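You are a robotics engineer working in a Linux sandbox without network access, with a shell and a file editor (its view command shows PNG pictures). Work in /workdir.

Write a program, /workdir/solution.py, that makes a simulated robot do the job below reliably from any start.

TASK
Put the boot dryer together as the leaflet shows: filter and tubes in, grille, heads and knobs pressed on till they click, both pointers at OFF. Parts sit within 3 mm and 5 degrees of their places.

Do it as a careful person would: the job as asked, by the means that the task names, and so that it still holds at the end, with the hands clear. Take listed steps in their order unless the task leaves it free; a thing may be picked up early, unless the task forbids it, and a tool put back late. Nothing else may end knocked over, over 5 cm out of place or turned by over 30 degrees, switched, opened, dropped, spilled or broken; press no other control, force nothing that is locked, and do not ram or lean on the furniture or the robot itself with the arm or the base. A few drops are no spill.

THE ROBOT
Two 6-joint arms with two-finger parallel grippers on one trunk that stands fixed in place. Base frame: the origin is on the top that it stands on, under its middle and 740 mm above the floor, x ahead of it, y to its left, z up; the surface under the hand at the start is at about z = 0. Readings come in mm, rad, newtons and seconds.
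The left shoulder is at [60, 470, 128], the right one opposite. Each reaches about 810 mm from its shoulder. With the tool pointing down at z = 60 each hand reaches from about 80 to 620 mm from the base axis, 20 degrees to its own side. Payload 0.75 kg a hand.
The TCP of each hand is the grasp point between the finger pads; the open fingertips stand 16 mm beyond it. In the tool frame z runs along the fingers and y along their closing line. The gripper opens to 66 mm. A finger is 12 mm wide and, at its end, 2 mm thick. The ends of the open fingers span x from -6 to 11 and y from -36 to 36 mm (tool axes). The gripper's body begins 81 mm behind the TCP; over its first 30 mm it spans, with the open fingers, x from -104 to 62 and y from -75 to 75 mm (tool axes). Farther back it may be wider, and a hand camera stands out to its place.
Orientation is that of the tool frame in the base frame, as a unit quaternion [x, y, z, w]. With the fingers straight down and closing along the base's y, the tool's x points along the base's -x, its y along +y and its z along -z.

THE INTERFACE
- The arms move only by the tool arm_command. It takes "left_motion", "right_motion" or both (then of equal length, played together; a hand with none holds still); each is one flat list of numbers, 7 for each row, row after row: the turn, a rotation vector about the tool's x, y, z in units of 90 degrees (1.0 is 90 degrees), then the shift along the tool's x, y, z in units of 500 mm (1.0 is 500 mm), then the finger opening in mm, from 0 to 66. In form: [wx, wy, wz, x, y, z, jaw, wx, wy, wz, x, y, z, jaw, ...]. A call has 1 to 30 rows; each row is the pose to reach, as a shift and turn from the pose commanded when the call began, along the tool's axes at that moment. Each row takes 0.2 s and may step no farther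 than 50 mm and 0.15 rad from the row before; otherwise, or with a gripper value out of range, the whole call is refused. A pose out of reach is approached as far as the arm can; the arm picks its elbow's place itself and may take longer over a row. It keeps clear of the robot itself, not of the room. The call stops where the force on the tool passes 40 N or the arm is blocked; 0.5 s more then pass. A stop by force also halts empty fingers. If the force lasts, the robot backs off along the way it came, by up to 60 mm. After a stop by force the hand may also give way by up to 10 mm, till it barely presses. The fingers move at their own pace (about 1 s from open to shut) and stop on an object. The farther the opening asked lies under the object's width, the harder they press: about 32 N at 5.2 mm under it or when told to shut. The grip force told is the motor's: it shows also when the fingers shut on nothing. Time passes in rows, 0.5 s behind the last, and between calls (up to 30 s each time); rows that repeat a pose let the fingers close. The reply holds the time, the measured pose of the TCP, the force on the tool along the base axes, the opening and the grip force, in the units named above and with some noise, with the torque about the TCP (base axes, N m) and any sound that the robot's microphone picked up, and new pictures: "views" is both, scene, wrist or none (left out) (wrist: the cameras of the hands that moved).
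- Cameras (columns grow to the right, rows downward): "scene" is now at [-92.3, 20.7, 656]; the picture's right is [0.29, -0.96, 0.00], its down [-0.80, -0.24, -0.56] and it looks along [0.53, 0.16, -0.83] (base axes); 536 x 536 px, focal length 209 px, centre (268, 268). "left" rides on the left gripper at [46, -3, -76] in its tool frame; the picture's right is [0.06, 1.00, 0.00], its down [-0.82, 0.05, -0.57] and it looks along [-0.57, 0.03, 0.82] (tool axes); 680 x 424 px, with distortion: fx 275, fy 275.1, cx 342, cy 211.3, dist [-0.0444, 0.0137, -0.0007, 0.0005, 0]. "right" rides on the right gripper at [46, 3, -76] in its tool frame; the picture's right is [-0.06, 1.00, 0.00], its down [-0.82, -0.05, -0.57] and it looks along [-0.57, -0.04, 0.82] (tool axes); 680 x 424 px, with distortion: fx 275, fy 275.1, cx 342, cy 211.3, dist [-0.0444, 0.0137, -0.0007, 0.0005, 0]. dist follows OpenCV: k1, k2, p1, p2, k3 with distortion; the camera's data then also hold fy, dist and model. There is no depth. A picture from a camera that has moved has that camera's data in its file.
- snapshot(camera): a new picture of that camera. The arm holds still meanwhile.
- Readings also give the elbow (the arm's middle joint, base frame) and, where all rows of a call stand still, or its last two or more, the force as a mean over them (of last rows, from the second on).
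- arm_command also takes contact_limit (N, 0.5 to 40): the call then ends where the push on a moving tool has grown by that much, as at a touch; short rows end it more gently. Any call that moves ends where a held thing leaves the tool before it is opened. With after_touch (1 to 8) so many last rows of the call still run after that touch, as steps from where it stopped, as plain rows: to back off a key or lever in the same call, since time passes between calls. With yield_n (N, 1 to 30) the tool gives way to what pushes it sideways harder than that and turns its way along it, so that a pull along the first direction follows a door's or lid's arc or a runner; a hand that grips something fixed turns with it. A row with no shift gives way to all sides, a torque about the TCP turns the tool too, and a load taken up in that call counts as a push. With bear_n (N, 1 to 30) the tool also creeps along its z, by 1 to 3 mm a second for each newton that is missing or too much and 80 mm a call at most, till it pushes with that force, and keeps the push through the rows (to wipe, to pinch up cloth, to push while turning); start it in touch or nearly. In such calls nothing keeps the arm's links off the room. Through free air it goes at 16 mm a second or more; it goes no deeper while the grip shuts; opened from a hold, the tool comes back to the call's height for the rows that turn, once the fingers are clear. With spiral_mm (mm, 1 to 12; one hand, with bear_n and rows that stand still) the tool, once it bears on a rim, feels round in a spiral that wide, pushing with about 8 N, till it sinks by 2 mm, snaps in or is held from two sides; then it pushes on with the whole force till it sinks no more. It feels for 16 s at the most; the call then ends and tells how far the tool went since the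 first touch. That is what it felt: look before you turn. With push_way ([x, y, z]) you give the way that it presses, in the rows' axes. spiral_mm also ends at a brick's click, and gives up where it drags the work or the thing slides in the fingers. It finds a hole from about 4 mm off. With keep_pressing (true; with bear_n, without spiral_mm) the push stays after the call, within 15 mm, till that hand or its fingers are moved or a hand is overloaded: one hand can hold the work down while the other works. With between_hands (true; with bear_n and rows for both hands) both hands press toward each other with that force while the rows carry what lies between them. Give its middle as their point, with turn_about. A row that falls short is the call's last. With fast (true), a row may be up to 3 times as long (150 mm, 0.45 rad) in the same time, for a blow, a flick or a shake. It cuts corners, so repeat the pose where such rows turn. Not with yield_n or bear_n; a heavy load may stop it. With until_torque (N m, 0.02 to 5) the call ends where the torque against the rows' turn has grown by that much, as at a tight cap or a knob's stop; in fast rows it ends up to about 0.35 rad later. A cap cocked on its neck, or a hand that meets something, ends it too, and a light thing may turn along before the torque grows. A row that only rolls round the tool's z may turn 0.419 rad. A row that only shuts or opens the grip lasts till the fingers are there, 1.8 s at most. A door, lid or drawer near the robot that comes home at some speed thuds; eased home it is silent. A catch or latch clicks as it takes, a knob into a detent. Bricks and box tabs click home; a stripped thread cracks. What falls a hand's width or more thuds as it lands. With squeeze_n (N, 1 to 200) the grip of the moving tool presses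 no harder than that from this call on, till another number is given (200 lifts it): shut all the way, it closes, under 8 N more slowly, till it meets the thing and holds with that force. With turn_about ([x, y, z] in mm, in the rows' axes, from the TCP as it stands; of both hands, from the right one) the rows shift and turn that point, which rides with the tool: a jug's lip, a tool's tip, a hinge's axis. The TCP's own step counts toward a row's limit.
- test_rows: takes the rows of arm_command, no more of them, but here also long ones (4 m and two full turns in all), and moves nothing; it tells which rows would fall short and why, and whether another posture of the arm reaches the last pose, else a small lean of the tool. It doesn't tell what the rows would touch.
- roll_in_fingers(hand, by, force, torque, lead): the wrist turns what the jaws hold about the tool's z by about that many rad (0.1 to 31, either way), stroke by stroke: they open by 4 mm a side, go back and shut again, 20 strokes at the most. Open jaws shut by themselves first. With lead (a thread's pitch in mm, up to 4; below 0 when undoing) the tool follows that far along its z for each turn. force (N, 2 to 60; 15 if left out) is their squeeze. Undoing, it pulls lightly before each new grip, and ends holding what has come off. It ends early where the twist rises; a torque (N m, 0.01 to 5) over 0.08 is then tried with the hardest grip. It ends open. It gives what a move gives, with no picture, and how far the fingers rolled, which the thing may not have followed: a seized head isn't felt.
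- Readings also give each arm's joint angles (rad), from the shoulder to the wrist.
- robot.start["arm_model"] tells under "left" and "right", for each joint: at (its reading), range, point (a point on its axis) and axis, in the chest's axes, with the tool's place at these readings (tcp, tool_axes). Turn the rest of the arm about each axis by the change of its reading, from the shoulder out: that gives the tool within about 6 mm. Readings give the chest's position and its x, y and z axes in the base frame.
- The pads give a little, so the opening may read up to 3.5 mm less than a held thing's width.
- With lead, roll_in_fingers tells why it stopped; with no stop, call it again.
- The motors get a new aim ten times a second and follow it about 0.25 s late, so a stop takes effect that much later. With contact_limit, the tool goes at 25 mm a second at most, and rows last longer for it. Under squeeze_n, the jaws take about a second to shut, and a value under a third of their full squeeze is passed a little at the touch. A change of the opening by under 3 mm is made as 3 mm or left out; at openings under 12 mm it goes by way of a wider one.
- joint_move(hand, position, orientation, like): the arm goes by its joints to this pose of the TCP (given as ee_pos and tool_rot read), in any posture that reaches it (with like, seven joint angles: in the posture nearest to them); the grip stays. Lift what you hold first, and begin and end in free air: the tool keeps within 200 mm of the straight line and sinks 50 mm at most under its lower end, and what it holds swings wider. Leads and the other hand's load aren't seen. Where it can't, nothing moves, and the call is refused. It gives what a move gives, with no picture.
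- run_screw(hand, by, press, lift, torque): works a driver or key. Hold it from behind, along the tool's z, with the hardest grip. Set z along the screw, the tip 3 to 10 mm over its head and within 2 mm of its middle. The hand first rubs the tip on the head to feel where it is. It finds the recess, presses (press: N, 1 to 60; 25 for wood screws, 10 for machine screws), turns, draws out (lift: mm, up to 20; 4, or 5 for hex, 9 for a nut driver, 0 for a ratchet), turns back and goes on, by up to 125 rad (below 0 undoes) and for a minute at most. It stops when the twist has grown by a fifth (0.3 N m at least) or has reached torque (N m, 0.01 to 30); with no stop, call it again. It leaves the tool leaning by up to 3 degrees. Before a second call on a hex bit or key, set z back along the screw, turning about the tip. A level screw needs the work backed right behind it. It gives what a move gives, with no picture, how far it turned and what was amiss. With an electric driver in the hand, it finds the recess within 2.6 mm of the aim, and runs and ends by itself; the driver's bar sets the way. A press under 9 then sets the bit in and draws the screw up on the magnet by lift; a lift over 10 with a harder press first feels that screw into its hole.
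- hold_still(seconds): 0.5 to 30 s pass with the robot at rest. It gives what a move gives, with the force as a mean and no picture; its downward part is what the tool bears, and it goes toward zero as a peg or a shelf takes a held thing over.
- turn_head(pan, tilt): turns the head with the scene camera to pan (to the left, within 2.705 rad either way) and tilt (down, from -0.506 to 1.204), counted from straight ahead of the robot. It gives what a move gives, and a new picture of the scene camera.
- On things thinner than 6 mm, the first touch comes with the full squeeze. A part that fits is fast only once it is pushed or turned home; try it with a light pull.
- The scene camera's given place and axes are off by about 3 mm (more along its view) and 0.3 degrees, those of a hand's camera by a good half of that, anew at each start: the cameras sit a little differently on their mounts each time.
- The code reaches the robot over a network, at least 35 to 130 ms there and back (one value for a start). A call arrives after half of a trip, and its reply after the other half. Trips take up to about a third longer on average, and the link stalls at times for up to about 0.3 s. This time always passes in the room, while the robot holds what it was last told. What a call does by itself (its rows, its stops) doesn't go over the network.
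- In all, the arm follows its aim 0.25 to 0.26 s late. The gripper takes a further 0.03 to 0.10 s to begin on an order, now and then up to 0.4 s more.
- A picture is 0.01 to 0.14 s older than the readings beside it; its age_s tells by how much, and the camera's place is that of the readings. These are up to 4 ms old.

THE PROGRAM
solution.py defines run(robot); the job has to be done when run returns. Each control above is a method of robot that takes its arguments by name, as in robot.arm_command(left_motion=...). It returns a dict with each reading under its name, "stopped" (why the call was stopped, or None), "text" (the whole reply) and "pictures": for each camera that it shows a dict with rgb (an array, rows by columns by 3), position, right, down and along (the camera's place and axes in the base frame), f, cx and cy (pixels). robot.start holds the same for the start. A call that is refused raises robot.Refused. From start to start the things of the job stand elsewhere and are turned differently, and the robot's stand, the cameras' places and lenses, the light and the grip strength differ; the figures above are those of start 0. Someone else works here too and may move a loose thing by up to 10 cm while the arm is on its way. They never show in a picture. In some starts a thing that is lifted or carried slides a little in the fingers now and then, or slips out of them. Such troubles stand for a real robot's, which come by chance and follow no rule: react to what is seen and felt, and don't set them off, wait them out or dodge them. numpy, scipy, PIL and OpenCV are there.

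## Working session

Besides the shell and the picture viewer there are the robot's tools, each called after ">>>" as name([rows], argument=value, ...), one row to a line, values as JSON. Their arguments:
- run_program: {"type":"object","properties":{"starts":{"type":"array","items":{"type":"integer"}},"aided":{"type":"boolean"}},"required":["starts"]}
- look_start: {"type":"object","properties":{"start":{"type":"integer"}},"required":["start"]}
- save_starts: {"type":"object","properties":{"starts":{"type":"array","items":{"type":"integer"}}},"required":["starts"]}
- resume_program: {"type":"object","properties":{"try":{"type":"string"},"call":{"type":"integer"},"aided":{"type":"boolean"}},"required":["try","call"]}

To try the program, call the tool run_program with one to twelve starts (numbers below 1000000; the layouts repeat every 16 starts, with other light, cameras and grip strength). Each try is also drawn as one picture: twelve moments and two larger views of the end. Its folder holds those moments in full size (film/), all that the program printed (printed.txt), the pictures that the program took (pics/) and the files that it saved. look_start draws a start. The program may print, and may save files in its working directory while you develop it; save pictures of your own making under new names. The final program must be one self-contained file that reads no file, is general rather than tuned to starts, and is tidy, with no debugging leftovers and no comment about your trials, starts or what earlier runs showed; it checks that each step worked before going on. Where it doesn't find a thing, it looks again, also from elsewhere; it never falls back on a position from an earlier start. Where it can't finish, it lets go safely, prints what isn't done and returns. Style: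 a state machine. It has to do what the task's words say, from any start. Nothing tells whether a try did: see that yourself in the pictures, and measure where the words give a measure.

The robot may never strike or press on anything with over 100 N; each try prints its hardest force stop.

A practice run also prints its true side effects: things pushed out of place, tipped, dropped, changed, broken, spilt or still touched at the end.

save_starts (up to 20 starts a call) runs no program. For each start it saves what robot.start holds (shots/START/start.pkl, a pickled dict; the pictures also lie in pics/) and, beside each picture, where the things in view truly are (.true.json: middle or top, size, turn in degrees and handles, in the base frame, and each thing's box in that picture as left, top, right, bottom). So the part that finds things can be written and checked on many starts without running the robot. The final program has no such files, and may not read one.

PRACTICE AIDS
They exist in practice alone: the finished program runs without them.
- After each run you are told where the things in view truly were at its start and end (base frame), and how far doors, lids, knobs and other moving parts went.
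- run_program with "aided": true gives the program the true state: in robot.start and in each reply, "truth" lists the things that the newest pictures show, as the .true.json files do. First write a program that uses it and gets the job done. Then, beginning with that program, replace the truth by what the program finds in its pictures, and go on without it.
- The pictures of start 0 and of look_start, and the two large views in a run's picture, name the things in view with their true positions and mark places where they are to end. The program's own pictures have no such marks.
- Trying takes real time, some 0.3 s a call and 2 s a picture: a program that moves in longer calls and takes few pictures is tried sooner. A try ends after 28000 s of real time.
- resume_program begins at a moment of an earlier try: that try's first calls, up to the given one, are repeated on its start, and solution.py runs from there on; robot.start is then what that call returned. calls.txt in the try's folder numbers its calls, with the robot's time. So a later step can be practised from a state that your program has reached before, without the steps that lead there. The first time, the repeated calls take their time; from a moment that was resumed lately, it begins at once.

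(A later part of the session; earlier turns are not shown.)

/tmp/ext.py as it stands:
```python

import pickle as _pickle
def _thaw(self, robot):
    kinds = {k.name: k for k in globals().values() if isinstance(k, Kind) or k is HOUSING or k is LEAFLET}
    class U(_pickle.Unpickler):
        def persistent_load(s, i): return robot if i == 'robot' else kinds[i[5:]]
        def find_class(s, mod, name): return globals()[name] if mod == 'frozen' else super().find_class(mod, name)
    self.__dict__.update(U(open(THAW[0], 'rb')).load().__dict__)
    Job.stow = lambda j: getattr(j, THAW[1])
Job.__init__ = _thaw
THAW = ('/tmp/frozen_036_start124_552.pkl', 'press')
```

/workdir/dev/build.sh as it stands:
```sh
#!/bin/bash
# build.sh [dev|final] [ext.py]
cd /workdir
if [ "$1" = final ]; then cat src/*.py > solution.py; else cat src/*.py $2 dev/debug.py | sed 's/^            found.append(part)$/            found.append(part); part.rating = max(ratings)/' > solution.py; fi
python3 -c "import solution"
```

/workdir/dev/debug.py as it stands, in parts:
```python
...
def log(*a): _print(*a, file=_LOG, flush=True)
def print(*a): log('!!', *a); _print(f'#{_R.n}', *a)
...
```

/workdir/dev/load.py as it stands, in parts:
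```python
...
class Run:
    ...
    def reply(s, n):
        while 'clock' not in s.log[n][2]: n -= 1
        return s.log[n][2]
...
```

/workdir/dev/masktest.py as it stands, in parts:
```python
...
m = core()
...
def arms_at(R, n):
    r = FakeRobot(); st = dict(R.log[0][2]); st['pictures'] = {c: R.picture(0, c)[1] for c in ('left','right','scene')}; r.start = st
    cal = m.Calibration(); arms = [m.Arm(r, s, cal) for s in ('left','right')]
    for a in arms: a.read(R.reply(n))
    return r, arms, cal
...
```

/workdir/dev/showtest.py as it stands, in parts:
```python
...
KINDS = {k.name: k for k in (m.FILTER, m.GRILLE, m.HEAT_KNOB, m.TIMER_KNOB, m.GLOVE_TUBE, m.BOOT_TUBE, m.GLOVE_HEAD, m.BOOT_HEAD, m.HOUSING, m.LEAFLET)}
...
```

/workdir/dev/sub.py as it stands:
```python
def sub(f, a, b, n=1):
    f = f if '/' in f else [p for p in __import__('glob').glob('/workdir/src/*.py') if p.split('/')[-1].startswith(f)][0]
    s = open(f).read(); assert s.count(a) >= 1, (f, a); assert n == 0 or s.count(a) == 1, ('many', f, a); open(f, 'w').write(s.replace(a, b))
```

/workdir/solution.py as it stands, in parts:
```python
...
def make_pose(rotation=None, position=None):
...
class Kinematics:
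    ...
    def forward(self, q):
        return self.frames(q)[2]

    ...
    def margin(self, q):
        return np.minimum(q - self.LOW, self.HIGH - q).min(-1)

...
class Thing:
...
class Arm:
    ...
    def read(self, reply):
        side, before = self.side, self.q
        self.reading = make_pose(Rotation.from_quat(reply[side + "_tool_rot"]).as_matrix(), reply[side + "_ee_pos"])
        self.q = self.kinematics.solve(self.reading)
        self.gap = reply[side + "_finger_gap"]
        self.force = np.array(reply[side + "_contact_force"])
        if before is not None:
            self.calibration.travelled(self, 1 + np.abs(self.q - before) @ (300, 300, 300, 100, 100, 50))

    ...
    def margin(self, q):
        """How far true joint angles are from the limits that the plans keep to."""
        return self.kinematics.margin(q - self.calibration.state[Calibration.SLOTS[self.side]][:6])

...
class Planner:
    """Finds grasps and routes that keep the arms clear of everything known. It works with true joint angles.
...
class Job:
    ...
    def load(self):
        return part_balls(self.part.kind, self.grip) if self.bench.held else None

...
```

```bash
cd /workdir && sed -n 1,340p src/h_job.py
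```

```text
# ---------------------------------------------------------------- the job

class Job:
    """A state machine: each state is a method that does one stage of the work and returns the next state."""
    SETBACKS = 8
    HARDEST_PUSH = 33.0

    def __init__(self, robot):
        self.robot = robot
        self.calibration = Calibration()
        self.arms = [Arm(robot, side, self.calibration) for side in ("left", "right")]
        self.bench = Bench(robot, self.arms, self.calibration)
        self.planner = Planner(self.arms, self.bench.things)
        self.step = self.part = self.tool = self.grip = self.aside = self.turn = None
        self.setbacks = self.rounds = self.misses = self.tamps = self.unfound = 0

    def run(self):
        state = self.stow
        while state:
            try:
                state = state()
            except (Hindered, self.robot.Refused) as trouble:
                print(f"{state.__name__}: {trouble}")
                self.setbacks += 1
                if state == self.give_up:
                    break
                if state in (self.approach, self.take):
                    self.planner.shunned.append(self.part.pose @ self.tool)
                if isinstance(trouble, Slipped) and self.bench.held:
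                    state = self.follow_slip
                else:
                    state = self.recover if self.setbacks < self.SETBACKS else self.give_up
        undone = [step.kind.name for step in self.bench.steps if not step.part or not self.at_off(step)]
        print("Not done: " + ", ".join(undone) if undone else "The boot dryer is put together.")

    # ------------------------------------------------------------ helpers

    @property
    def load(self):
        return part_balls(self.part.kind, self.grip) if self.bench.held else None

    def go(self, arm, pose):
        load = self.load if arm is self.arm else None
        route = self.planner.route(arm, pose, arm.gap, load, without=(self.bench.held,))
        if route is None:
            raise Hindered(f"no free way for the {arm.side} arm")
        arm.travel(route)

    def park(self, keep=None):
        for arm in self.arms:
            if arm is not keep and not arm.parked:
                self.go(arm, arm.kinematics.forward(arm.rest))
        if self.bench.held:
            self.part.pose = self.arm.pose @ self.grip

    def back_off(self, arm):
        """Draws the hand back along its fingers, if they are empty, and then up, as far as there is room."""
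        holding = arm is self.arm and self.bench.held
        for back, rise in ((0, 40),) if holding else ((50, 0), (0, 50)):
            pose = moved(arm.pose @ shift(z=-back), rise * UP)
            q = arm.kinematics.solve(np.array([arm.pose, pose]))
            room = self.planner.clearance(arm, q, arm.gap, without=(self.bench.held,))
            if arm.reaches(pose) and (holding or arm.margin(q[1]) > -0.06) and room[1] > min(room[0] - 2, 10):
                arm.move(pose)

    def would_see(self, arm, pose):
        """The hand camera's view, without a picture, from a pose of the tool."""
        view = copy.copy(arm.view)
        view.pose, view.covered, view.blockers = pose @ arm.mount, np.zeros_like(view.covered), self.bench.things
        view.cover_fingers(arm.mount, arm.gap)
        return view

    def viewpoint(self, arm, thing, poses, extra=0.0):
        """The one of the tool poses from which the hand camera sees the thing best, or None."""
        cost = self.planner.rate(arm, poses[:, None], arm.gap, load=self.load, without=(self.bench.held,)) + extra
        for index in np.flatnonzero(cost < np.inf):
            if self.bench.held:
                self.part.pose = poses[index] @ self.grip
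            cost[index] += 600 / (len(Outline(self.would_see(arm, poses[index]), thing, thing.pose).pixels) + 10)
        return poses[cost.argmin()] if cost.min() < np.inf else None

    def lookouts(self, arm, count=5):
        """Tool poses from which the hand camera sees most of the table between them."""
        x, y, _ = arm.kinematics.shoulder
        draws = self.planner.random.uniform((-20, 200, 305, -20, -160), (105, 620, 380, 50, 160), (1500, 5))
        poses = np.array([shift(x, y) @ spin(2, -np.sign(y) * bearing * DEG) @ shift(reach, 0, z)
                          @ spin(1, math.pi - tilt * DEG) @ spin(2, roll * DEG)
                          for bearing, reach, z, tilt, roll in draws])
        poses = poses[self.planner.rate(arm, poses[:, None], OPEN) < 4.5][:250]
        spots = spots_round((280, 0.45 * y), 420, 30)[:, :3]
        spots = spots[(spots[:, 0] > 0) & (spots[:, 0] < 620)]
        spots[:, 2] = support(spots, self.bench.dryer) + 15
        sights = []
        for pose in poses:
            view = self.would_see(arm, pose)
            seen = view.shows(view.project(spots)) & in_sight(view, None, spots)
            sights.append(seen * np.minimum(1, 420 / np.linalg.norm(spots - view.pose[:3, 3], axis=1)))
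        chosen, covered = [], np.zeros(len(spots))
        for _ in range(min(count, len(poses))):
            chosen.append(np.maximum(sights, covered).sum(1).argmax())
            covered = np.maximum(covered, sights[chosen[-1]])
        return sorted(poses[chosen], key=lambda pose: arm.kinematics.solve(pose)[5])

    def look_in_hand(self):
        """Takes a picture and finds how the part sits between the fingers."""
        arm, part = self.arm, self.part
        if arm.gap < 2 * part.kind.radius - 8:
            raise Slipped("the fingers are empty")
        view = arm.look()
        part.pose = gripped = arm.pose @ self.grip
        firm, slid = [carried_over(doubt, inverse(self.grip) @ shift(z=PAD))
                      for doubt in (spread(1.5, 1, 1.5, 0.015, 0.04, 0.015), spread(6, 1.5, 6, 0.03, 0.2, 0.03))]
        score = matched = 0.0
        for rise, doubt in ((0, firm), (0, slid), (-12, slid), (-24, slid), (12, slid)):
            trial = Thing(part.kind, moved(gripped, rise * UP))
            fit = None if rise and matched > 0.7 else fit_thing(view, trial, doubt)
            if fit and fit.matched > 0.45 and fit.score > 1.08 * score:
                part.pose, score, matched = trial.pose @ from_twist(fit.twist), fit.score, fit.matched
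        if part.kind.pointer:
            self.read_pointer(view, part)
        self.grip = inverse(arm.pose) @ part.pose
        return view

    @staticmethod
    def read_pointer(view, knob):
        """Turns the knob's frame so that its y runs along the pointer."""
        angle = pointer_angle(view, knob)
        if angle is not None:
            knob.pose, knob.aimed = knob.pose @ spin(2, angle - math.pi / 2), True
        return angle is not None

    @staticmethod
    def at_off(step):
        return not step.kind.pointer or (step.part.aimed and abs(heading(step.sits)) < 2.5 * DEG)

    @staticmethod
    def entered(step, sits):
        """Whether a part with that pose over its seat has found its way in."""
        return np.hypot(*sits[:2, 3]) < 3.5 and lean(sits) < 16 * DEG and abs(sits[2, 3]) < step.entry - 2

    def over(self, height):
        """The tool's pose that holds the part that high over its goal."""
        goal = self.bench.goal(self.step) if self.aside is None else self.aside
        return moved(goal @ self.turn, height * UP) @ inverse(self.grip)

    @property
    def fingertips(self):
        """How high the fingertips are above the held part's bottom."""
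        return apply(inverse(self.grip), [(x, 0, 16) for x in (-6, 11)])[:, 2].min()

    @property
    def on_tube(self):
        """Whether the held part is a head that has gone some way onto its tube."""
        if not (self.step.below and self.deliver == self.carry):
            return False
        sits = inverse(self.bench.goal(self.step)) @ self.arm.pose @ self.grip
        return np.hypot(*sits[:2, 3]) < 12 and abs(sits[2, 3]) < 12

    @property
    def deliver(self):
        return self.carry if self.aside is None and self.bench.host(self.step) else self.put_aside

    @property
    def host_slot(self):
        return "part" if self.step.below else "dryer"

    def lower(self, floor, entry, hardest):
        """Lowers the held part, pushing harder where it doesn't sink, till it clicks, reaches the floor or sticks.

        It gives the height at which the part ends. On the rim of the entry, the push stays light. A tube leans
        with whatever pushes it, so over one the hand steers against its own drift.
        """
        arm, force, steering = self.arm, 0.0, np.zeros(3)
        trail = arm.trail_toward(moved(arm.pose, -10 * UP))
        arm.clicked = False
        height = arm.pose[2, 3] - self.over(0)[2, 3]
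        for _ in range(36 + int(height / 2)):
            limit, asked = (hardest, hardest + 12) if height < entry - 4 else (7, 13)
            if arm.clicked or height < floor + 0.8 or force > asked or (force > 3 and arm.force[2] > limit):
                break
            pose = self.over(max(height - (2 if force else 4), floor - 1))
            arm.push(moved(pose, steering), trail, force)
            if self.step.below:
                steering[:2] = np.clip(steering[:2] + 0.5 * ((pose - arm.pose) @ self.grip)[:2, 3], -7, 7)
            before, height = height, arm.pose[2, 3] - self.over(0)[2, 3]
            force = force + 3.5 if before - height < 0.8 else max(0.0, force - (before - height))
        return height

    def open_up(self, pose, way=0.0):
        """Opens the fingers as wide as there is room for, at a pose and on that much of the way back from it."""
        arm, part = self.arm, self.part
        q = arm.kinematics.solve(np.array([pose @ shift(z=-back) for back in np.linspace(0, way, 4)]))
        opening = max(np.linspace(OPEN, opening_for(part.kind), 3),
                      key=lambda gap: min(self.planner.clearance(arm, q, gap, without=(part,)).min(), 8))
        if opening != arm.jaw:
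            arm.set_jaw(opening)

    def let_go(self):
        """Opens the fingers and draws the hand back."""
        arm = self.arm
        self.part.pose, self.bench.held = arm.pose @ self.grip, None
        self.open_up(arm.pose, 55)
        arm.move(arm.pose @ shift(z=-55), step=12)
        self.open_up(arm.pose)

    # ------------------------------------------------------------ states

    def stow(self):
        """Draws both arms up and aside, out of the head camera's view."""
        for arm in self.arms:
            arm.travel([np.r_[arm.q[0], arm.rest[1:]], arm.rest])
        return self.survey

    def survey(self):
        """Finds the dryer, the leaflet and the parts with the head camera."""
        bench = self.bench
        self.park()
        bench.follow_dryer()
        for pan, tilt in ((0.3, 0.9), (-0.3, 0.9), (0.0, 1.1), (None, None)):
            view = bench.scene()
            if bench.find_fixtures(view):
                break
            if pan is None:
                raise Hindered("the dryer or its leaflet isn't to be seen")
            self.robot.turn_head(pan=pan, tilt=tilt)
        bench.review(view)
        if not self.arms[0].calibrated:
            bench.search([view], bench.SURE)
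        return self.deliver if bench.held else self.calibrate

    def calibrate(self):
        """Learns an arm's errors from three looks at the dryer."""
        arm = next((arm for arm in self.arms if not arm.calibrated), None)
        if not arm:
            return self.search if len(self.bench.missing) > self.unfound else self.choose
        dryer, sightings = self.bench.dryer, 0
        away = dryer.pose[:3, 3] - arm.kinematics.shoulder
        above = shift(*dryer.pose[:2, 3]) @ spin(2, math.atan2(away[1], away[0]))
        self.planner.floor = 165.0 * bool(self.bench.missing)
        for swing, tilt in ((0, 15), (-35, 10), (35, 10)):
            turned = spin(2, swing * DEG) @ spin(1, math.pi - tilt * DEG)
            offsets = grid((-50, -100, -150, -200), (-40, 0, 40), (200, 240))
            pose = self.viewpoint(arm, dryer, np.array([above @ shift(*offset) @ turned for offset in offsets]))
            if pose is not None:
                self.go(arm, pose)
                sightings += self.bench.observe(arm, arm.look(), "dryer")
        self.park()
        self.planner.floor = 0.0
        if not sightings or not self.bench.dryer_stayed(self.bench.scene()):
            self.calibration.forget(arm)
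            raise Hindered(f"the {arm.side} hand's camera doesn't find the dryer in its place")
        arm.calibrated = True
        return self.calibrate

    def search(self):
        """Looks over the table with all cameras for the parts that are missing."""
        bench, views = self.bench, [self.bench.scene()]
        self.planner.floor = 280.0
        for arm in self.arms:
            for pose in self.lookouts(arm):
                self.go(arm, pose)
                view = arm.look()
                bench.observe(arm, view, "dryer")
                views.append(bench.mask_robot(view, arm))
            self.park()
        self.planner.floor = 0.0
        for least in (bench.SURE, bench.LIKELY):
            bench.search(views, least)
        self.unfound = len(bench.missing)
        return self.choose

    def choose(self):
        """Picks the next step, a part for it and a grasp."""
        bench, planner = self.bench, self.planner
        pending = [step for step in bench.steps if not step.part or not self.at_off(step)]
        if not pending:
            return None
        self.rounds += 1
        if self.rounds > 4 * self.SETBACKS:
            return self.give_up
        self.aside, self.tamps, self.misses = None, 0, 0
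        planner.whim, planner.daring = 0.7 * max(self.setbacks - 1, 0), min(2.0 * max(self.setbacks - 1, 0), 6)
        pending.sort(key=lambda step: bool(step.part) and not step.part.aimed)
        if pending[0].part:
            pairs = [(pending[0].part, pending[0])]
        else:
            pairs = [(part, step) for step in pending if step.kind is pending[0].kind
                     for part in bench.loose if part.kind is step.kind]
        if not pairs:
            self.unfound = 0
            raise Hindered(f"no {pending[0].kind.name} is to be seen")
        for part, _ in pairs:
            if part.kind.marks and lean(part.pose) > 40 * DEG and not part.inspected:
                self.part = part
                return self.inspect
        grasp, self.part, self.step = self.best_pair(pairs)
        if not grasp:
            grasp, self.aside, self.part, self.step = self.make_way(pairs)
        self.arm, self.tool = grasp.arm, grasp.tool
        return self.approach

    def best_pair(self, pairs):
        """The grasp, part and step that are easiest, counting what that leaves for the other part of a pair."""
        plans = [(self.planner.grasp(part, self.next_pose(step)), part, step) for part, step in pairs]

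        def cost(plan):
            left = [min(grasp.cost, 25) if grasp else 25 for grasp, part, step in plans
                    if part is not plan[1] and step is not plan[2]]
            return plan[0].cost + 0.9 * min(left, default=0) if plan[0] else np.inf

        return min(plans, key=cost)

    def next_pose(self, step):
        """Where the step's part goes next: to its seat or, if it is a knob that sits there, some way toward OFF."""
        if step.part:
            return step.part.pose @ spin(2, -np.clip(heading(step.sits), -48 * DEG, 48 * DEG))
        return self.bench.goal(step)

    def make_way(self, pairs):
        """A grasp that puts a part aside: one of the wanted parts, to be gripped anew, or else a neighbour of one."""
        loose = self.bench.loose
        for part, step in pairs:
            plan = part in loose and self.planner.relay(part, self.bench.goal(step))
            if plan:
                return *plan, part, step
        for part, step in pairs:
            distances = {other: thing_distance(apply(other.pose, other.kind.height / 2 * UP), part) for other in loose}
            near = [other for other in sorted(loose, key=distances.get) if other is not part and distances[other] < 170]
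            for others in [[other] for other in near] + [near]:
                if self.planner.blocked_by(part, self.next_pose(step), others):
                    for other in others:
                        plan = self.planner.clear_away(other, part)
                        if plan:
                            return *plan, other, step
        raise Hindered(f"the {pairs[0][0].kind.name} can't be gripped")

    def inspect(self):
        """Looks at an end of a part that has fallen over, to tell its top from its foot."""
        part = self.part
```

```bash
cd /workdir && sed -n 340,660p src/h_job.py
```

```text
        part = self.part
        part.inspected, middle = True, (part.pose @ part.kind.middle)[:3, 3]
        poses = np.array([shift(*middle) @ spin(2, bearing * DEG) @ shift(x, 0, z) @ spin(1, math.pi - tilt * DEG)
                          for bearing, tilt, x, z in grid(range(0, 360, 20), (15, 30, 45), (0, 35), (55, 90, 130))])
        for arm in sorted(self.arms, key=lambda arm: np.linalg.norm(arm.kinematics.shoulder - middle)):
            end_on = np.abs(unit((poses @ arm.mount)[:, :3, 3] - middle) @ part.pose[:3, 2])
            pose = self.viewpoint(arm, part, poses[end_on > 0.5], 4 * (1 - end_on[end_on > 0.5]))
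            if pose is not None:
                self.look_at_part(arm, pose, margin=0)
                break
        return self.choose

    def look_at_part(self, arm, pose, margin):
        """Brings a hand to the pose and finds how the part lies: its place, its ends and its pointer."""
        part, bench = self.part, self.bench
        self.park(keep=arm)
        self.calibration.watch("part", part, doubt_about(part, 4, 0.06))
        self.go(arm, pose)
        view = arm.look()
        if not bench.observe(arm, view, "part"):
            bench.lose(part)
            raise Hindered(f"the {part.kind.name} isn't where it was")
        if right_way_round(view, part) < -margin:
            part.pose, part.aimed = part.pose @ part.kind.flip, False
            self.calibration.watch("part", part, doubt_about(part, 2, 0.03))
        if part.kind.pointer and lean(part.pose) < 40 * DEG:
            self.read_pointer(view, part)

    def approach(self):
        """Brings the hand before the part and checks that it is there and how it is turned."""
        arm, part, bench = self.arm, self.part, self.bench
        expected, aimed, dryer = part.pose, part.aimed, bench.dryer.pose[:3, 3]
        self.open_up(part.pose @ self.tool, Planner.STANDOFF)
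        self.look_at_part(arm, part.pose @ self.tool @ shift(z=-Planner.STANDOFF), margin=15)
        if part is self.step.part:
            self.step.sits = spin(2, heading(inverse(bench.goal(self.step)) @ part.pose))
        bench.find_fixtures(bench.scene())
        if np.linalg.norm(bench.dryer.pose[:3, 3] - dryer) > 10:
            raise Hindered("the dryer has been moved")
        for step in bench.steps:
            if step.kind is part.kind and part in bench.loose and not step.part and bench.host(step):
                if self.entered(step, inverse(bench.goal(step)) @ part.pose):
                    self.step, arm.clicked = step, False
                    return self.verify
        turned = part.aimed > aimed or np.linalg.norm(to_twist(inverse(expected) @ part.pose)[3:]) > 12 * DEG
        cramped = self.planner.pick_costs(arm, part, self.tool[None], slack=3.0)[0] == np.inf
        return self.choose if turned or cramped else self.take

    def take(self):
        """Closes in on the part and grips it."""
        arm, part = self.arm, self.part
        arm.move(part.pose @ self.tool @ shift(z=-34))
        if not self.bench.observe(arm, arm.look(), "part"):
            raise Hindered(f"the {part.kind.name} isn't where it was")
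        pose = part.pose @ self.tool
        arm.settle(pose @ shift(z=-27), PAD * UP, 1.5, tries=2)
        arm.move(pose @ shift(z=-10), step=10)
        arm.settle(pose, PAD * UP, 1.2, tries=3)
        arm.set_jaw(0)
        if abs(arm.gap - (2 * part.kind.radius - 1.5)) > 4:
            raise Hindered(f"the fingers haven't closed on the {part.kind.name}")
        grip = inverse(arm.pose) @ part.pose
        self.grip = from_twist([0, 0, 0, *np.cross(grip[:3, 2], unit(grip[:3, 2] * (1, 0, 1)))]) @ grip
        self.grip[1, 3] = 0
        self.bench.held, arm.clicked = part, part is self.step.part
        return self.twist if arm.clicked else self.lift

    def lift(self):
        """Lifts the part. One that lay on the deck may have turned a knob, so the pointers are to be read again."""
        if support(self.arm.pose[:3, 3], self.bench.dryer):
            for step in self.bench.steps:
                if step.part:
                    step.part.aimed = False
        self.arm.move(moved(self.arm.pose, 45 * UP))
        self.look_in_hand()
        return self.deliver

    def carry(self):
        """Takes the part to its host and checks that the host is there."""
        arm, step, bench = self.arm, self.step, self.bench
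        self.turn = self.planner.arrival(arm, self.part, bench.goal(step), inverse(self.grip))
        if self.turn is None:
            return self.put_aside
        self.calibration.loosen("dryer", spread(1, 1, 0.01, 1e-4, 1e-4, 0.004))
        if step.below:
            self.calibration.watch("part", step.below.part, spread(2, 2, 1.5, 0.02, 0.02, 0.001))
        entry = self.over(step.entry)
        offsets = grid((-30, 0, 30), (-50, 0, 50), (22, 55))
        facing = spin(2, math.atan2(entry[1, 1], entry[0, 1]) + math.pi / 2)
        poses = np.array([moved(entry, offset) for offset in apply(facing, offsets)])
        pose = self.viewpoint(arm, bench.host(step), poses, np.linalg.norm(offsets, axis=1) / 40)
        self.go(arm, self.over(step.entry + 22) if pose is None else pose)
        view = self.look_in_hand()
        if self.fingertips > max(self.part.kind.grips) + 12:
            return self.put_aside
        seen = bench.observe(arm, view, self.host_slot)
        if seen is False:
            self.calibration.loosen(self.host_slot, spread(5, 5, 0.1, 0.001, 0.001, 0.02))
            arm.move(moved(arm.pose, 10 * UP))
            seen = bench.observe(arm, self.look_in_hand(), self.host_slot)
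        if not seen and not bench.dryer_stayed(bench.scene()):
            raise Hindered("the dryer has been moved")
        if seen is False:
            host = bench.host(step)
            if step.below:
                bench.lose(host)
            raise Hindered(f"the {host.kind.name} isn't where it was")
        return self.align

    def align(self):
        """Sets the part right over its entry or, after misses, at further points of a spiral round it."""
        arm, entry = self.arm, self.step.entry
        radius, bearing = 1.4 * math.sqrt(max(self.misses - 1, 0) % 9), 2.4 * self.misses
        self.turn = spin(2, bearing) @ shift(radius) @ spin(2, heading(self.turn) - bearing)
        arm.move(self.over(entry + 20))
        arm.move(self.over(entry + 11))
        self.bench.observe(arm, self.look_in_hand(), self.host_slot)
        arm.move(self.over(entry + 6))
        arm.settle(self.over(entry + 3), self.grip[:3, 3], 0.8)
        return self.press

    def press(self):
        """Lowers the part into its seat: till it clicks if it is of that kind, and a tube till it stands upright.

        A head that sticks part way is set straight where it is, since lifting it might draw its tube out.
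        """
        arm, step, kind = self.arm, self.step, self.part.kind
        floor = max(-3.5, step.entry + 1 - self.fingertips) if kind.proud else -3.5
        for _ in range(4):
            height = self.lower(floor, step.entry, self.HARDEST_PUSH if kind.clicks else 8)
            missed = not arm.clicked and not (kind.proud and height < max(floor, 0) + 1.8)
            if not missed:
                break
            arm.relax()
            self.bench.observe(arm, self.look_in_hand(), self.host_slot)
            sits = inverse(self.bench.goal(step)) @ self.part.pose
            height, slant = sits[2, 3], lean(sits)
            missed = height > (step.entry - 2 if kind.proud else 6) or slant > 4 * DEG or np.hypot(*sits[:2, 3]) > 5
            if not (kind.bore or step.below) or height > 12:
                break
            if kind.bore:
                self.turn = shift(*sits[:2, 3]) @ spin(2, heading(self.turn))
            if height < 1.5 and slant < 1.5 * DEG:
                break
        if not missed:
            return self.stroke if kind.bore or step.below else self.release
        if self.on_tube:
            return self.release
        self.misses += 1
        if self.misses % 5 == 0:
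            raise Hindered(f"the {kind.name} doesn't go in")
        return self.align

    def stroke(self):
        """Slides the fingers lightly down a tube or its head and opens them while they still bear down.

        That leaves the tube standing flat, so that it neither rocks nor drops in its collar.
        """
        arm, part = self.arm, self.part
        arm.relax()
        arm.ease_grip()
        height = arm.pose[2, 3] - self.over(0)[2, 3]
        poses = np.array([self.over(height - way) for way in np.linspace(2, np.clip(self.fingertips - 6, 2, 22), 5)])
        part.pose = self.bench.goal(self.step) @ self.turn
        free = self.planner.clearance(arm, arm.kinematics.solve(poses), arm.gap, between=part) > 3
        if free[0]:
            arm.move(poses[0])
            arm.move(poses[free][-1], step=4)
            self.grip = inverse(arm.pose) @ part.pose
        self.let_go()
        return self.verify

    def release(self):
        """Takes the push off the part and lets go of it."""
        self.arm.relax()
        self.let_go()
        return self.verify

    def twist(self):
        """Turns a knob that sits on its shaft toward OFF."""
        arm, knob = self.arm, self.part
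        self.look_in_hand()
        goal = self.next_pose(self.step)
        turn = self.planner.arrival(arm, knob, goal, inverse(self.grip))
        goal = goal if turn is None else goal @ turn
        axis, pose = shift(*knob.pose[:3, 3]), arm.pose
        for _ in range(3):
            angle = heading(inverse(knob.pose) @ goal)
            if abs(angle) < 0.8 * DEG:
                break
            count = math.ceil(abs(angle) / (5 * DEG))
            for _ in range(count):
                pose = axis @ spin(2, angle / count) @ inverse(axis) @ pose
                arm.push(pose, -arm.SAG, 0.0)
            self.look_in_hand()
        return self.release

    def verify(self):
        """Looks whether the part sits in its place."""
        arm, step, part, bench = self.arm, self.step, self.part, self.bench
        view = arm.look()
        bench.observe(arm, view, "dryer")
        part.pose = bench.goal(step) @ spin(2, heading(inverse(bench.goal(step)) @ part.pose))
        self.calibration.watch("part", part, spread(1.5, 1.5, 3, 0.05, 0.05, 0.001))
        seen = bench.observe(arm, view, "part")
        if part.kind.pointer:
            self.read_pointer(view, part)
        sits = inverse(bench.goal(step)) @ part.pose
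        entered = seen and self.entered(step, sits)
        down = entered and lean(sits) < 4 * DEG and sits[2, 3] < (2.5 if part.kind.bore else 1 + 0.5 * self.tamps)
        seated = (arm.clicked and seen is not False) or (down and (self.tamps > 1 or not part.kind.clicks))
        if entered and not seated and self.tamps < 3:
            return self.tamp
        if not seated:
            step.part = None
            if not seen:
                bench.lose(part)
            raise Hindered(f"the {part.kind.name} doesn't sit in its place")
        if part is not step.part:
            self.setbacks = self.rounds = 0
        step.part, step.sits = part, spin(2, heading(sits))
        return self.survey

    def tamp(self):
        """Pushes a part that stands proud of its seat home, with the fingertips on its top."""
        arm, part = self.arm, self.part
        goal, rotation = self.bench.goal(self.step), arm.pose[:3, :3]
        corner = min((rotation @ (x, 0, 16) for x in (-6, 11)), key=lambda corner: corner[2])
        high_side = -part.pose[:3, 2] * (1, 1, 0) / max(lean(part.pose), 6 * DEG) * (0 if part.kind.bore else 10)
        spot = apply(goal, part.kind.height * UP) + high_side
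        self.turn, self.grip = np.eye(4), inverse(make_pose(rotation, spot - corner)) @ goal
        proud = part.pose[2, 3] - goal[2, 3] + part.kind.radius * lean(part.pose)
        self.tamps += 1
        arm.set_jaw(2 * part.kind.bore)
        arm.move(self.over(proud + 15))
        arm.settle(self.over(proud + 4), self.grip[:3, 3], 1.5, tries=2)
        self.lower(-3.5, np.inf, self.HARDEST_PUSH if part.kind.clicks or self.tamps > 1 else 16)
        arm.relax()
        arm.move(moved(arm.pose, 12 * UP) @ shift(z=-25))
        self.open_up(arm.pose)
        return self.verify

    def put_aside(self):
        """Sets the held part down at a free spot of the table."""
        arm, part = self.arm, self.part
        for rest in ([] if self.aside is None else [self.aside]) + self.planner.rests(part):
            self.aside, self.turn = rest, self.planner.arrival(arm, part, rest, inverse(self.grip))
            if self.turn is not None:
                break
        else:
            raise Hindered(f"there is no place for the {part.kind.name}")
        self.go(arm, self.over(45))
        self.look_in_hand()
        arm.move(self.over(20))
        arm.move(self.over(8))
        self.lower(-3.5, np.inf, 5)
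        arm.relax()
        self.let_go()
        part.pose = self.aside @ self.turn if lean(self.aside) < 1 else self.aside
        part.aimed &= lean(self.aside) < 1
        return self.survey

    def follow_slip(self):
        """Looks at the seat if the part has left the fingers right over it; else the part counts as missing."""
        arm, part, bench = self.arm, self.part, self.bench
        bench.held = None
        hovered = inverse(bench.goal(self.step)) @ arm.pose @ self.grip if self.deliver == self.carry else None
        if hovered is not None and np.hypot(*hovered[:2, 3]) < 12 and lean(hovered) < 15 * DEG:
            self.turn = spin(2, heading(hovered))
            part.pose = bench.goal(self.step) @ self.turn
            self.open_up(arm.pose, 30)
            arm.move(arm.pose @ shift(z=-30))
            self.go(arm, self.over(0) @ shift(z=-Planner.STANDOFF))
            return self.verify
        bench.lose(part)
        return self.recover

    def recover(self):
        """Frees the hands after a setback, so that the table can be looked over afresh."""
        self.planner.floor = 0.0
        for arm in self.arms:
            if not arm.parked:
                arm.relax()
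                placing = arm is self.arm and self.bench.held and self.deliver == self.carry
                if placing and (arm.clicked or self.on_tube):
                    return self.release
                if arm is self.arm and self.part and not self.bench.held:
                    self.open_up(arm.pose)
                self.back_off(arm)
        return self.survey

    def give_up(self):
        """Puts down what is held, at a free spot or else right below the hand, and takes the hands away."""
        if self.bench.held:
            with contextlib.suppress(Hindered, self.robot.Refused):
                self.put_aside()
        if self.bench.held:
            self.aside, self.turn = self.arm.pose @ self.grip, np.eye(4)
            self.aside[2, 3] = 0
            with contextlib.suppress(Hindered, self.robot.Refused):
                self.lower(-3.5, np.inf, 5)
                self.arm.relax()
            self.let_go()
        self.park()


def run(robot):
    Job(robot).run()
```

```bash
cd /workdir && cat src/a_geometry.py | sed -n 85,155p; cat dev/audit.py; cat dev/nearmiss.py
```

```text
def spread(*sigmas):
    return np.diag(np.square(sigmas))


def carried_over(covariance, frame):
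    """The covariance of a twist, given in a frame, as it reads in the frame's parent."""
    adjoint = np.kron(np.eye(2), frame[:3, :3])
    adjoint[:3, 3:] = np.cross(frame[:3, 3], frame[:3, :3].T).T
    return adjoint @ covariance @ adjoint.T


# ---------------------------------------------------------------- arm kinematics

class Kinematics:
    """One six-joint arm. Every method also takes stacks of joint vectors or poses."""

    LOW = np.array([-2.9, -1.65, 0.48, -2.3, 0.3, -2.85])
    HIGH = np.array([2.9, 1.13, 2.8, 2.3, 2.1, 2.85])

    def __init__(self, model, chest):
        points = np.array(model["point"]) + chest
        self.shoulder = points[1]
        self.sense = float(np.sign(model["axis"][0][2]))
        upper = points[3] - points[1]
        self.upper = np.linalg.norm(upper)
        self.fore = np.linalg.norm(points[5] - points[3])
        self.hand = np.linalg.norm(np.array(model["tcp"]) + chest - points[5])
        waist = self.sense * model["at"][0]
        self.crank = math.atan2(upper @ (math.cos(waist), math.sin(waist), 0), upper[2]) - model["at"][1]

    def frames(self, q):
        """The frames at the elbow, the wrist and the tool."""
        q = np.asarray(q)
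        elbow = (shift(*self.shoulder) @ spin(2, self.sense * q[..., 0]) @ spin(1, q[..., 1] + self.crank)
                 @ shift(z=self.upper) @ spin(1, q[..., 2] - self.crank))
        wrist = elbow @ shift(z=self.fore) @ spin(2, self.sense * q[..., 3]) @ spin(1, q[..., 4])
        return elbow, wrist, wrist @ shift(z=self.hand) @ spin(2, self.sense * q[..., 5])

    def forward(self, q):
        return self.frames(q)[2]

    def solve(self, pose):
        """The joint angles for a tool pose; out of reach, the elbow comes out straight."""
        reach = pose[..., :3, 3] - self.hand * pose[..., :3, 2] - self.shoulder
        cosine = ((reach ** 2).sum(-1) - self.upper ** 2 - self.fore ** 2) / (2 * self.upper * self.fore)
        bend = np.arccos(np.clip(cosine, -1, 1))
        waist = np.arctan2(reach[..., 1], reach[..., 0])
        pitch = (np.arctan2(np.hypot(reach[..., 0], reach[..., 1]), reach[..., 2])
                 - np.arctan2(self.fore * np.sin(bend), self.upper + self.fore * np.cos(bend)))
        rest = spin(1, -pitch - bend) @ spin(2, -waist) @ pose
        return np.stack([self.sense * waist, pitch - self.crank, bend + self.crank,
                         self.sense * np.arctan2(rest[..., 1, 2], rest[..., 0, 2]),
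                         np.arccos(np.clip(rest[..., 2, 2], -1, 1)),
                         self.sense * np.arctan2(rest[..., 2, 1], -rest[..., 2, 0])], -1)

    def margin(self, q):
        """How far a posture is from the joints' limits and from having its wrist over the waist, where solve flips."""
        ahead = self.upper * np.sin(q[..., 1] + self.crank) + self.fore * np.sin(q[..., 1] + q[..., 2])
        return np.minimum(np.minimum(q - self.LOW, self.HIGH - q).min(-1), (ahead - 60) / 150)

    def gravity(self, q):
        """The relative load of the arm's weight on the shoulder, the elbow and the first two wrist joints."""
        elbow, wrist, tool = self.frames(q)
        hand = np.cross(tool[:3, 2], -UP)
        at_elbow = np.cross(wrist[:3, 3] - elbow[:3, 3], -UP) @ elbow[:3, 1] / self.fore
        at_shoulder = np.hypot(*(wrist[:2, 3] - self.shoulder[:2])) / 400
        return np.array([at_shoulder, at_elbow, self.sense * hand @ elbow[:3, 2], hand @ wrist[:3, 1]])


# clearance along the rows that were really sent, away from the ends of each run of consecutive long calls
import sys; sys.path.insert(0,'/workdir/dev')
from showtest import *
out = []
for d in sorted(sum((glob.glob(f'/workdir/runs/{p}_*') for p in sys.argv[1:]), [])):
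    R = Run(os.path.basename(d)); S = pickle.load(open(R.dir + '/states.pkl', 'rb')); r, arms, cal = arms_at(R, 0)
    for n, (name, kw, rep) in enumerate(R.log):
        if name != 'arm_command': continue
        side = 'left' if 'left_motion' in kw else 'right'; rows = np.array(kw[side + '_motion']).reshape(-1, 7)
        if len(rows) < 10: continue
        st = [s for s in S if s[0] < n][-1]; a = R.reply(n - 1)
        for x in arms: x.read(a)
        arm = arms[side == 'right']; T = arm.reading
        P = np.array([T @ m.from_twist(np.r_[row[3:6] * 500, row[:3] * np.pi / 2]) for row in rows]); Q = arm.kinematics.solve(P)
        things = [m.Thing(KINDS[k], p) for k, p in st[2]]
        if a[side + '_gripper_force'] > 5: things.remove(min(things, key=lambda t: m.thing_distance(m.apply(T, m.UP * 8), t) if t.kind is not m.HOUSING else 1e9))
        c = m.Planner(arms, things).clearance(arm, Q, rows[0, 6] if rows[0, 6] else a[side + '_finger_gap'])
        away = np.minimum(*[np.linalg.norm(P[:, :3, 3] - e[:3, 3], axis=1) for e in (T, P[-1])])
        if (away > 60).any(): out.append((round(float(c[away > 60].min())), os.path.basename(d), n, st[1], round(float(arm.kinematics.margin(Q).min()), 2)))
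print(len(out)); [print(o) for o in sorted(out)[:12]]; print('margins'); [print(o) for o in sorted(out, key=lambda o: o[4])[:8]]
import sys, glob, re, os, pickle, numpy as np, collections
for pat in sys.argv[1:]:
  for d in sorted(glob.glob(f'runs/{pat}_*')):
    t = open(d + '/trace.txt').read(); c = collections.Counter(re.findall(r'cpu=\d+ ([A-Z_]+)', t))
    L, fits = pickle.load(open(d + '/log.pkl', 'rb'))
    F = max(max(np.linalg.norm(r[s + '_contact_force']) for s in ('left', 'right')) for _, _, r in L if 'left_contact_force' in r)
    best = {}
    for f in fits:
        if f[6] and f[6]['count'] >= 40 and f[1] != 'dryer base': best[f[0], f[1]] = max(best.get((f[0], f[1]), 0), f[6]['matched'])
    low = sorted((round(v, 2), k[0], k[1]) for k, v in best.items())[:2]
    sounds = collections.Counter(re.findall(r'heard: ([a-z, ]+)', t))
    filt = re.findall(r'RESULT air filter.*rel \[(.*?)\]', t)[-1].split()[-1]
    print(d[-7:], *[f'{k.lower()[:5]}={c[k]}' for k in ('SEARCH', 'ALIGN', 'TAMP', 'TWIST', 'PUT_ASIDE', 'RECOVER') if c[k] not in (0, 12)], f'F={F:.0f} filt={filt}', {k.strip(): v for k, v in sounds.items()}, low)
```

```bash
cd /workdir && python3 - <<'E'
import sys; sys.path.insert(0,'dev')
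from sub import sub
sub('f_', "        return vias[arm.margin(vias) > 0]\n", "        return vias[arm.margin(vias) > np.clip(arm.margin(anchor), 0, 0.12)]\n")
E
dev/build.sh dev && (time python3 dev/routetest.py 30) 2>&1 | tail -8; (time python3 dev/plantest2.py 0 48) 2>&1 | tail -8; cp /tmp/final_v2.py solution.py
```

```text
upper 305.89105903899843 fore 300.07888962737786 hand 199.7164489970719 crank 0.19578488512347011 rest r 244.55878638887626
bad 0 none 0 of 30 time 0.08869321346282959 length [1604.03 1604.03 1604.03 1604.03]

real	0m3.210s
user	0m3.324s
sys	0m0.053s
 44 [371.  26.] -92: l10 r20 l10 r10 l10 l37 l20 l37 r10 l20 r37 l20 t=6
 45 [410.  58.] -84: l10 l10 l20 r10 l10 l37 l10 l37 l10 r20 l20 r44 t=6
 46 [440.   4.] -95: l10 r20 l10 r20 l20 r37 l30 l55 l20 r10 r37 l37 t=6
 47 [425.  85.] 89: l30 l20 l20 l20 l10 l30 l20 l10 l10 r20 l10 l30 t=5

real	2m4.570s
user	4m3.301s
sys	0m0.285s
```

```bash
cd /workdir && cat dev/showtest.py | head -40; cat dev/debug.py; nproc; df -h /workdir | tail -1
```

```text
import sys; sys.path.insert(0,'/workdir/dev')
from masktest import *
KINDS = {k.name: k for k in (m.FILTER, m.GRILLE, m.HEAT_KNOB, m.TIMER_KNOB, m.GLOVE_TUBE, m.BOOT_TUBE, m.GLOVE_HEAD, m.BOOT_HEAD, m.HOUSING, m.LEAFLET)}
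def bench_at(R, n):
    S = pickle.load(open(R.dir + '/states.pkl', 'rb')); st = [s for s in S if s[0] < n][-1]
    r, arms, cal = arms_at(R, n); b = m.Bench(r, arms, cal)
    b.things += [m.Thing(KINDS[k], p) for k, p in st[2]]
    b.dryer = next(t for t in b.things if t.kind is m.HOUSING); b.leaflet = next((t for t in b.things if t.kind is m.LEAFLET), None)
    return b, b.mask_robot(R.view(m, n))
if __name__ == '__main__':
    out = []
    for a in sys.argv[1:]:
        name, n = a.split(':'); R = Run(name); n = int(n); b, v = bench_at(R, n)
        img = np.ascontiguousarray(R.picture(n)[1]['rgb'][..., ::-1]); F = m.Finder(v, [b.dryer, b.leaflet])
        c = v.project(b.dryer.pose[:3, 3] + (0, 0, 90)).astype(int); crop = lambda im: cv2.resize(im[c[1]-50:c[1]+40, c[0]-60:c[0]+60], None, fx=5, fy=5, interpolation=cv2.INTER_NEAREST)
        A = crop(img); W = crop(np.repeat((F.maps['white'] * 255).astype(np.uint8)[..., None], 3, 2))
        for p in b.things:
            if p.kind not in (m.HOUSING, m.LEAFLET) and not b.shows(v, p):
                core = v.project(m.apply(p.pose, np.outer(np.linspace(0.25, 0.7, 5) * p.kind.height, m.UP)))
                print(a, p.kind.name, p.pose[:3, 3], v.lookup(F.tones, core).round(2).tolist())
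                for q in core: cv2.circle(A, tuple(((q - c + (60.5, 50.5)) * 5).astype(int)), 2, (0, 0, 255), -1)
        out.append(np.vstack([A, W]))
    cv2.imwrite('/tmp/a.png', np.hstack(out))

# ================= development wrapper =================
import pickle as _pk, os as _os, time as _time
np.set_printoptions(precision=1, suppress=True, linewidth=200)
_LOG = open('trace.txt', 'w') if __name__ != 'solution' or not _os.path.exists('dev') else None
_print = print
def log(*a): _print(*a, file=_LOG, flush=True)
def print(*a): log('!!', *a); _print(f'#{_R.n}', *a)
class _Rec:
    def __init__(s, robot):
        s._r = robot; s.start = robot.start; s.Refused = robot.Refused; s.log = [('start', {}, s._strip(robot.start))]; s.n = 0; s.truth = robot.start.get('truth'); s.clock = 0
    def _strip(s, r):
        r = dict(r)
        if 'pictures' in r: r['pictures'] = {c: {k: (v if k != 'rgb' else int(np.asarray(v)[::7, ::7].astype(int).sum())) for k, v in p.items()} for c, p in r['pictures'].items()}
        return r
    def __getattr__(s, name):
        def call(**kw):
            r = getattr(s._r, name)(**kw); s.n += 1; s.log.append((name, kw, s._strip(r)))
            s.truth = r.get('truth', s.truth); s.clock = r.get('clock', s.clock)
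            if name != 'snapshot':
                extra = [l for l in r['text'].split('\n') if not l.startswith(('clock', 'left_', 'right_', 'chest', 'head pan', 'left joints allow', 'right joints allow'))]
                if extra or r['stopped']: log(f'   #{s.n} t={s.clock} {name}', {k: v for k, v in kw.items() if 'motion' not in k}, '|', ' / '.join(extra)[:300])
            return r
        return call
_R = None
_fit_thing = fit_thing
def fit_thing(view, thing, covariance):
    f = _fit_thing(view, thing, covariance)
    if f: log(f'   #{_R.n} fit{"" if view.size[0] == 680 else "-scene"} {thing.kind.name}: m={f.matched:.2f} n={f.count} s={f.score:.2f} d={f.twist[:3]} {np.degrees(f.twist[3:])}')
    else: log(f'   #{_R.n} fit {thing.kind.name}: none')
    _R.fits.append((_R.n, thing.kind.name, thing.pose.copy(), covariance, view.pose.copy(), [(o.kind.name, o.pose.copy()) for o in view.blockers if o is not thing], f and dict(vars(f))))
    return f
def _tr(p):
    c = apply(p.pose, (0, 0, p.kind.height / 2)); T = [o for o in (_R.truth or []) if o['name'] == p.kind.name]
    if not T: return ''
    o = min(T, key=lambda o: np.linalg.norm(o['centre'] - c)); return f" truth {o['centre']} yaw {o['yaw']} tilt {o['tilt']}"
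def _desc(p): return f"{p.kind.name}@{apply(p.pose, (0, 0, p.kind.height / 2))} lean {lean(p.pose) / DEG:.0f} yaw {heading(p.pose) / DEG:.1f}"
def _wrap(cls, name, after=None, before=None):
    f = getattr(cls, name)
    def g(self, *a, **k):
        if before: before(self, *a, **k)
        r = f(self, *a, **k)
        if after: after(self, r, *a, **k)
        return r
    g.__name__ = name; setattr(cls, name, g)
def _state(name):
    def before(j):
        log(f'#{_R.n} t={_R.clock} cpu={_time.process_time():.0f} {name.upper()}' + (f' {j.arm.side} {_desc(j.part)} tilt {180 - lean(j.tool) / DEG:.0f} aside={j.aside is not None}' if name == 'approach' else ''))
        _R.states.append((_R.n, name, [(t.kind.name, t.pose.copy()) for t in j.bench.things]))
    _wrap(Job, name, before=before)
for _n in 'stow survey calibrate search choose inspect approach take lift carry align press stroke release twist verify tamp put_aside follow_slip recover give_up'.split(): _state(_n)
_wrap(PartSearch, 'find', lambda s, r, kinds, least: log(f'   #{_R.n} search', [k.name for k in kinds] if len(kinds) < 5 else len(kinds), least, *[f'\n      {_desc(p)} r={p.rating:.2f}{_tr(p)}' for p in r]))
_wrap(Bench, 'lose', lambda s, r, p: log('   lost', _desc(p)))
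_wrap(Arm, 'settle', lambda s, r, pose, point, *a, **k: log('   settled', apply(s.pose, point) - apply(pose, point), np.degrees(to_twist(s.pose @ inverse(pose))[3:]), f'#{_R.n}'))
_wrap(Arm, 'push', lambda s, r, pose, trail, force: log(f'   #{_R.n} push {force:.0f} h={s.pose[2, 3] - _J.over(0)[2, 3]:.1f} off', apply(s.pose, _J.grip[:3, 3])[:2] - apply(pose, _J.grip[:3, 3])[:2], 'F', s.force, 'gap', s.gap))
_wrap(Job, 'look_in_hand', lambda j, r: log('   pads in part', apply(inverse(j.grip), PAD * UP), 'gap', j.arm.gap, _desc(j.part), _tr(j.part)))
_wrap(Job, 'verify', lambda j, r: log('   RESULT', _desc(j.part), 'rel', (inverse(j.bench.goal(j.step)) @ j.part.pose)[:3, 3], r.__name__, f'turn {heading(inverse(j.bench.goal(j.step)) @ j.part.pose) / DEG:.1f}', _tr(j.part)))
def run(robot):
    global _R, _J
    _R = _Rec(robot); _R.fits = []; _R.states = []
    try: _J = Job(_R); _J.run()
    except Exception:
        import traceback; log(traceback.format_exc()); raise
    finally: _pk.dump((_R.log, _R.fits), open('log.pkl', 'wb')); _pk.dump(_R.states, open('states.pkl', 'wb')); _print(f'calls {_R.n} cpu {_time.process_time():.0f}')
2
/dev/vda        252G   13G   70G  15% /
```

```bash
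cd /workdir && cat > dev/routeall.py <<'E'
# replans the recorded approach and park routes; counts failures and the least margin in readings
import sys; sys.path.insert(0,'/workdir/dev')
from showtest import *
import time
none = tot = 0; low = []; t = time.time(); worst = []
for d in sorted(sum((glob.glob(f'/workdir/runs/{p}_*') for p in sys.argv[1:]), [])):
    R = Run(os.path.basename(d)); S = pickle.load(open(R.dir + '/states.pkl', 'rb')); r, arms, cal = arms_at(R, 0)
    for n, name, things in S:
        if name not in ('approach', 'survey') or n < 5: continue
        things = [m.Thing(KINDS[k], p) for k, p in things]
        last = n
        while R.log[last][0] != 'arm_command': last -= 1
        for x in arms: x.read(R.reply(last))
        pl = m.Planner(arms, things)
        jobs = []
        if name == 'survey':
            jobs = [(a, a.kinematics.forward(a.rest)) for a in arms if not a.parked]
        else:
            k = n + 1
            while R.log[k][0] != 'snapshot': k += 1
            side = R.log[k][1]['camera']
            if side == 'scene' or R.log[k-1][0] != 'arm_command': continue
            a = arms[side == 'right']; rep = R.reply(k - 1)
            jobs = [(a, m.make_pose(m.Rotation.from_quat(rep[side + '_tool_rot']).as_matrix(), rep[side + '_ee_pos']))]
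        for a, goal in jobs:
            route = pl.route(a, goal, a.gap); tot += 1
            if route is None: none += 1; print('none', d[-12:], n, name); continue
            if len(route) > 1: low.append(a.kinematics.margin(np.array(route[:-1])).min())
print(tot, 'routes', none, 'none', len(low), 'with vias; via margins', np.round(np.percentile(low, [0, 5, 50]), 2), 'time', round(time.time() - t))
E
dev/build.sh dev; timeout 550 python3 dev/routeall.py 044 045 039; cp /tmp/final_v2.py solution.py
```

```text
none 039_start146 158 approach
none 044_start402 155 approach
1019 routes 2 none 275 with vias; via margins [0.13 0.24 0.55] time 43
```

```bash
cd /workdir && dev/build.sh dev && sed -i 's/> np.clip(arm.margin(anchor), 0, 0.12)\]/> 0]/' solution.py && timeout 550 python3 dev/routeall.py 044_start402 039_start146 044 045 039 2>&1 | tail; cp /tmp/final_v2.py solution.py; grep -n "^#15[0-9] \|^#16[0-9] " runs/039_start146/trace.txt runs/044_start402/trace.txt | head
```

```text
none 039_start146 158 approach
none 044_start402 155 approach
1019 routes 2 none 275 with vias; via margins [0.13 0.24 0.55] time 41
runs/039_start146/trace.txt:166:#151 t=240.7 cpu=23 VERIFY
runs/039_start146/trace.txt:170:#152 t=240.7 cpu=24 SURVEY
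runs/039_start146/trace.txt:172:#154 t=247.4 cpu=24 CALIBRATE
runs/039_start146/trace.txt:173:#154 t=247.4 cpu=24 CHOOSE
runs/039_start146/trace.txt:174:#154 t=247.4 cpu=25 APPROACH left timer knob@[140.9 -41.8  10.2] lean 0 yaw 0.0 tilt 20 aside=False
runs/039_start146/trace.txt:177:#158 t=257.7 cpu=25 CHOOSE
runs/039_start146/trace.txt:178:#158 t=257.7 cpu=25 APPROACH right timer knob@[140.8 -41.6  10.3] lean 0 yaw 176.2 tilt 10 aside=False
runs/039_start146/trace.txt:181:#165 t=277.1 cpu=26 TAKE
runs/044_start402/trace.txt:172:#151 t=240.1 cpu=23 CALIBRATE
runs/044_start402/trace.txt:173:#151 t=240.1 cpu=23 CHOOSE
```

```bash
cd /workdir && dev/build.sh dev && grep -c "np.clip(arm.margin(anchor)" solution.py
```

```text
1
```

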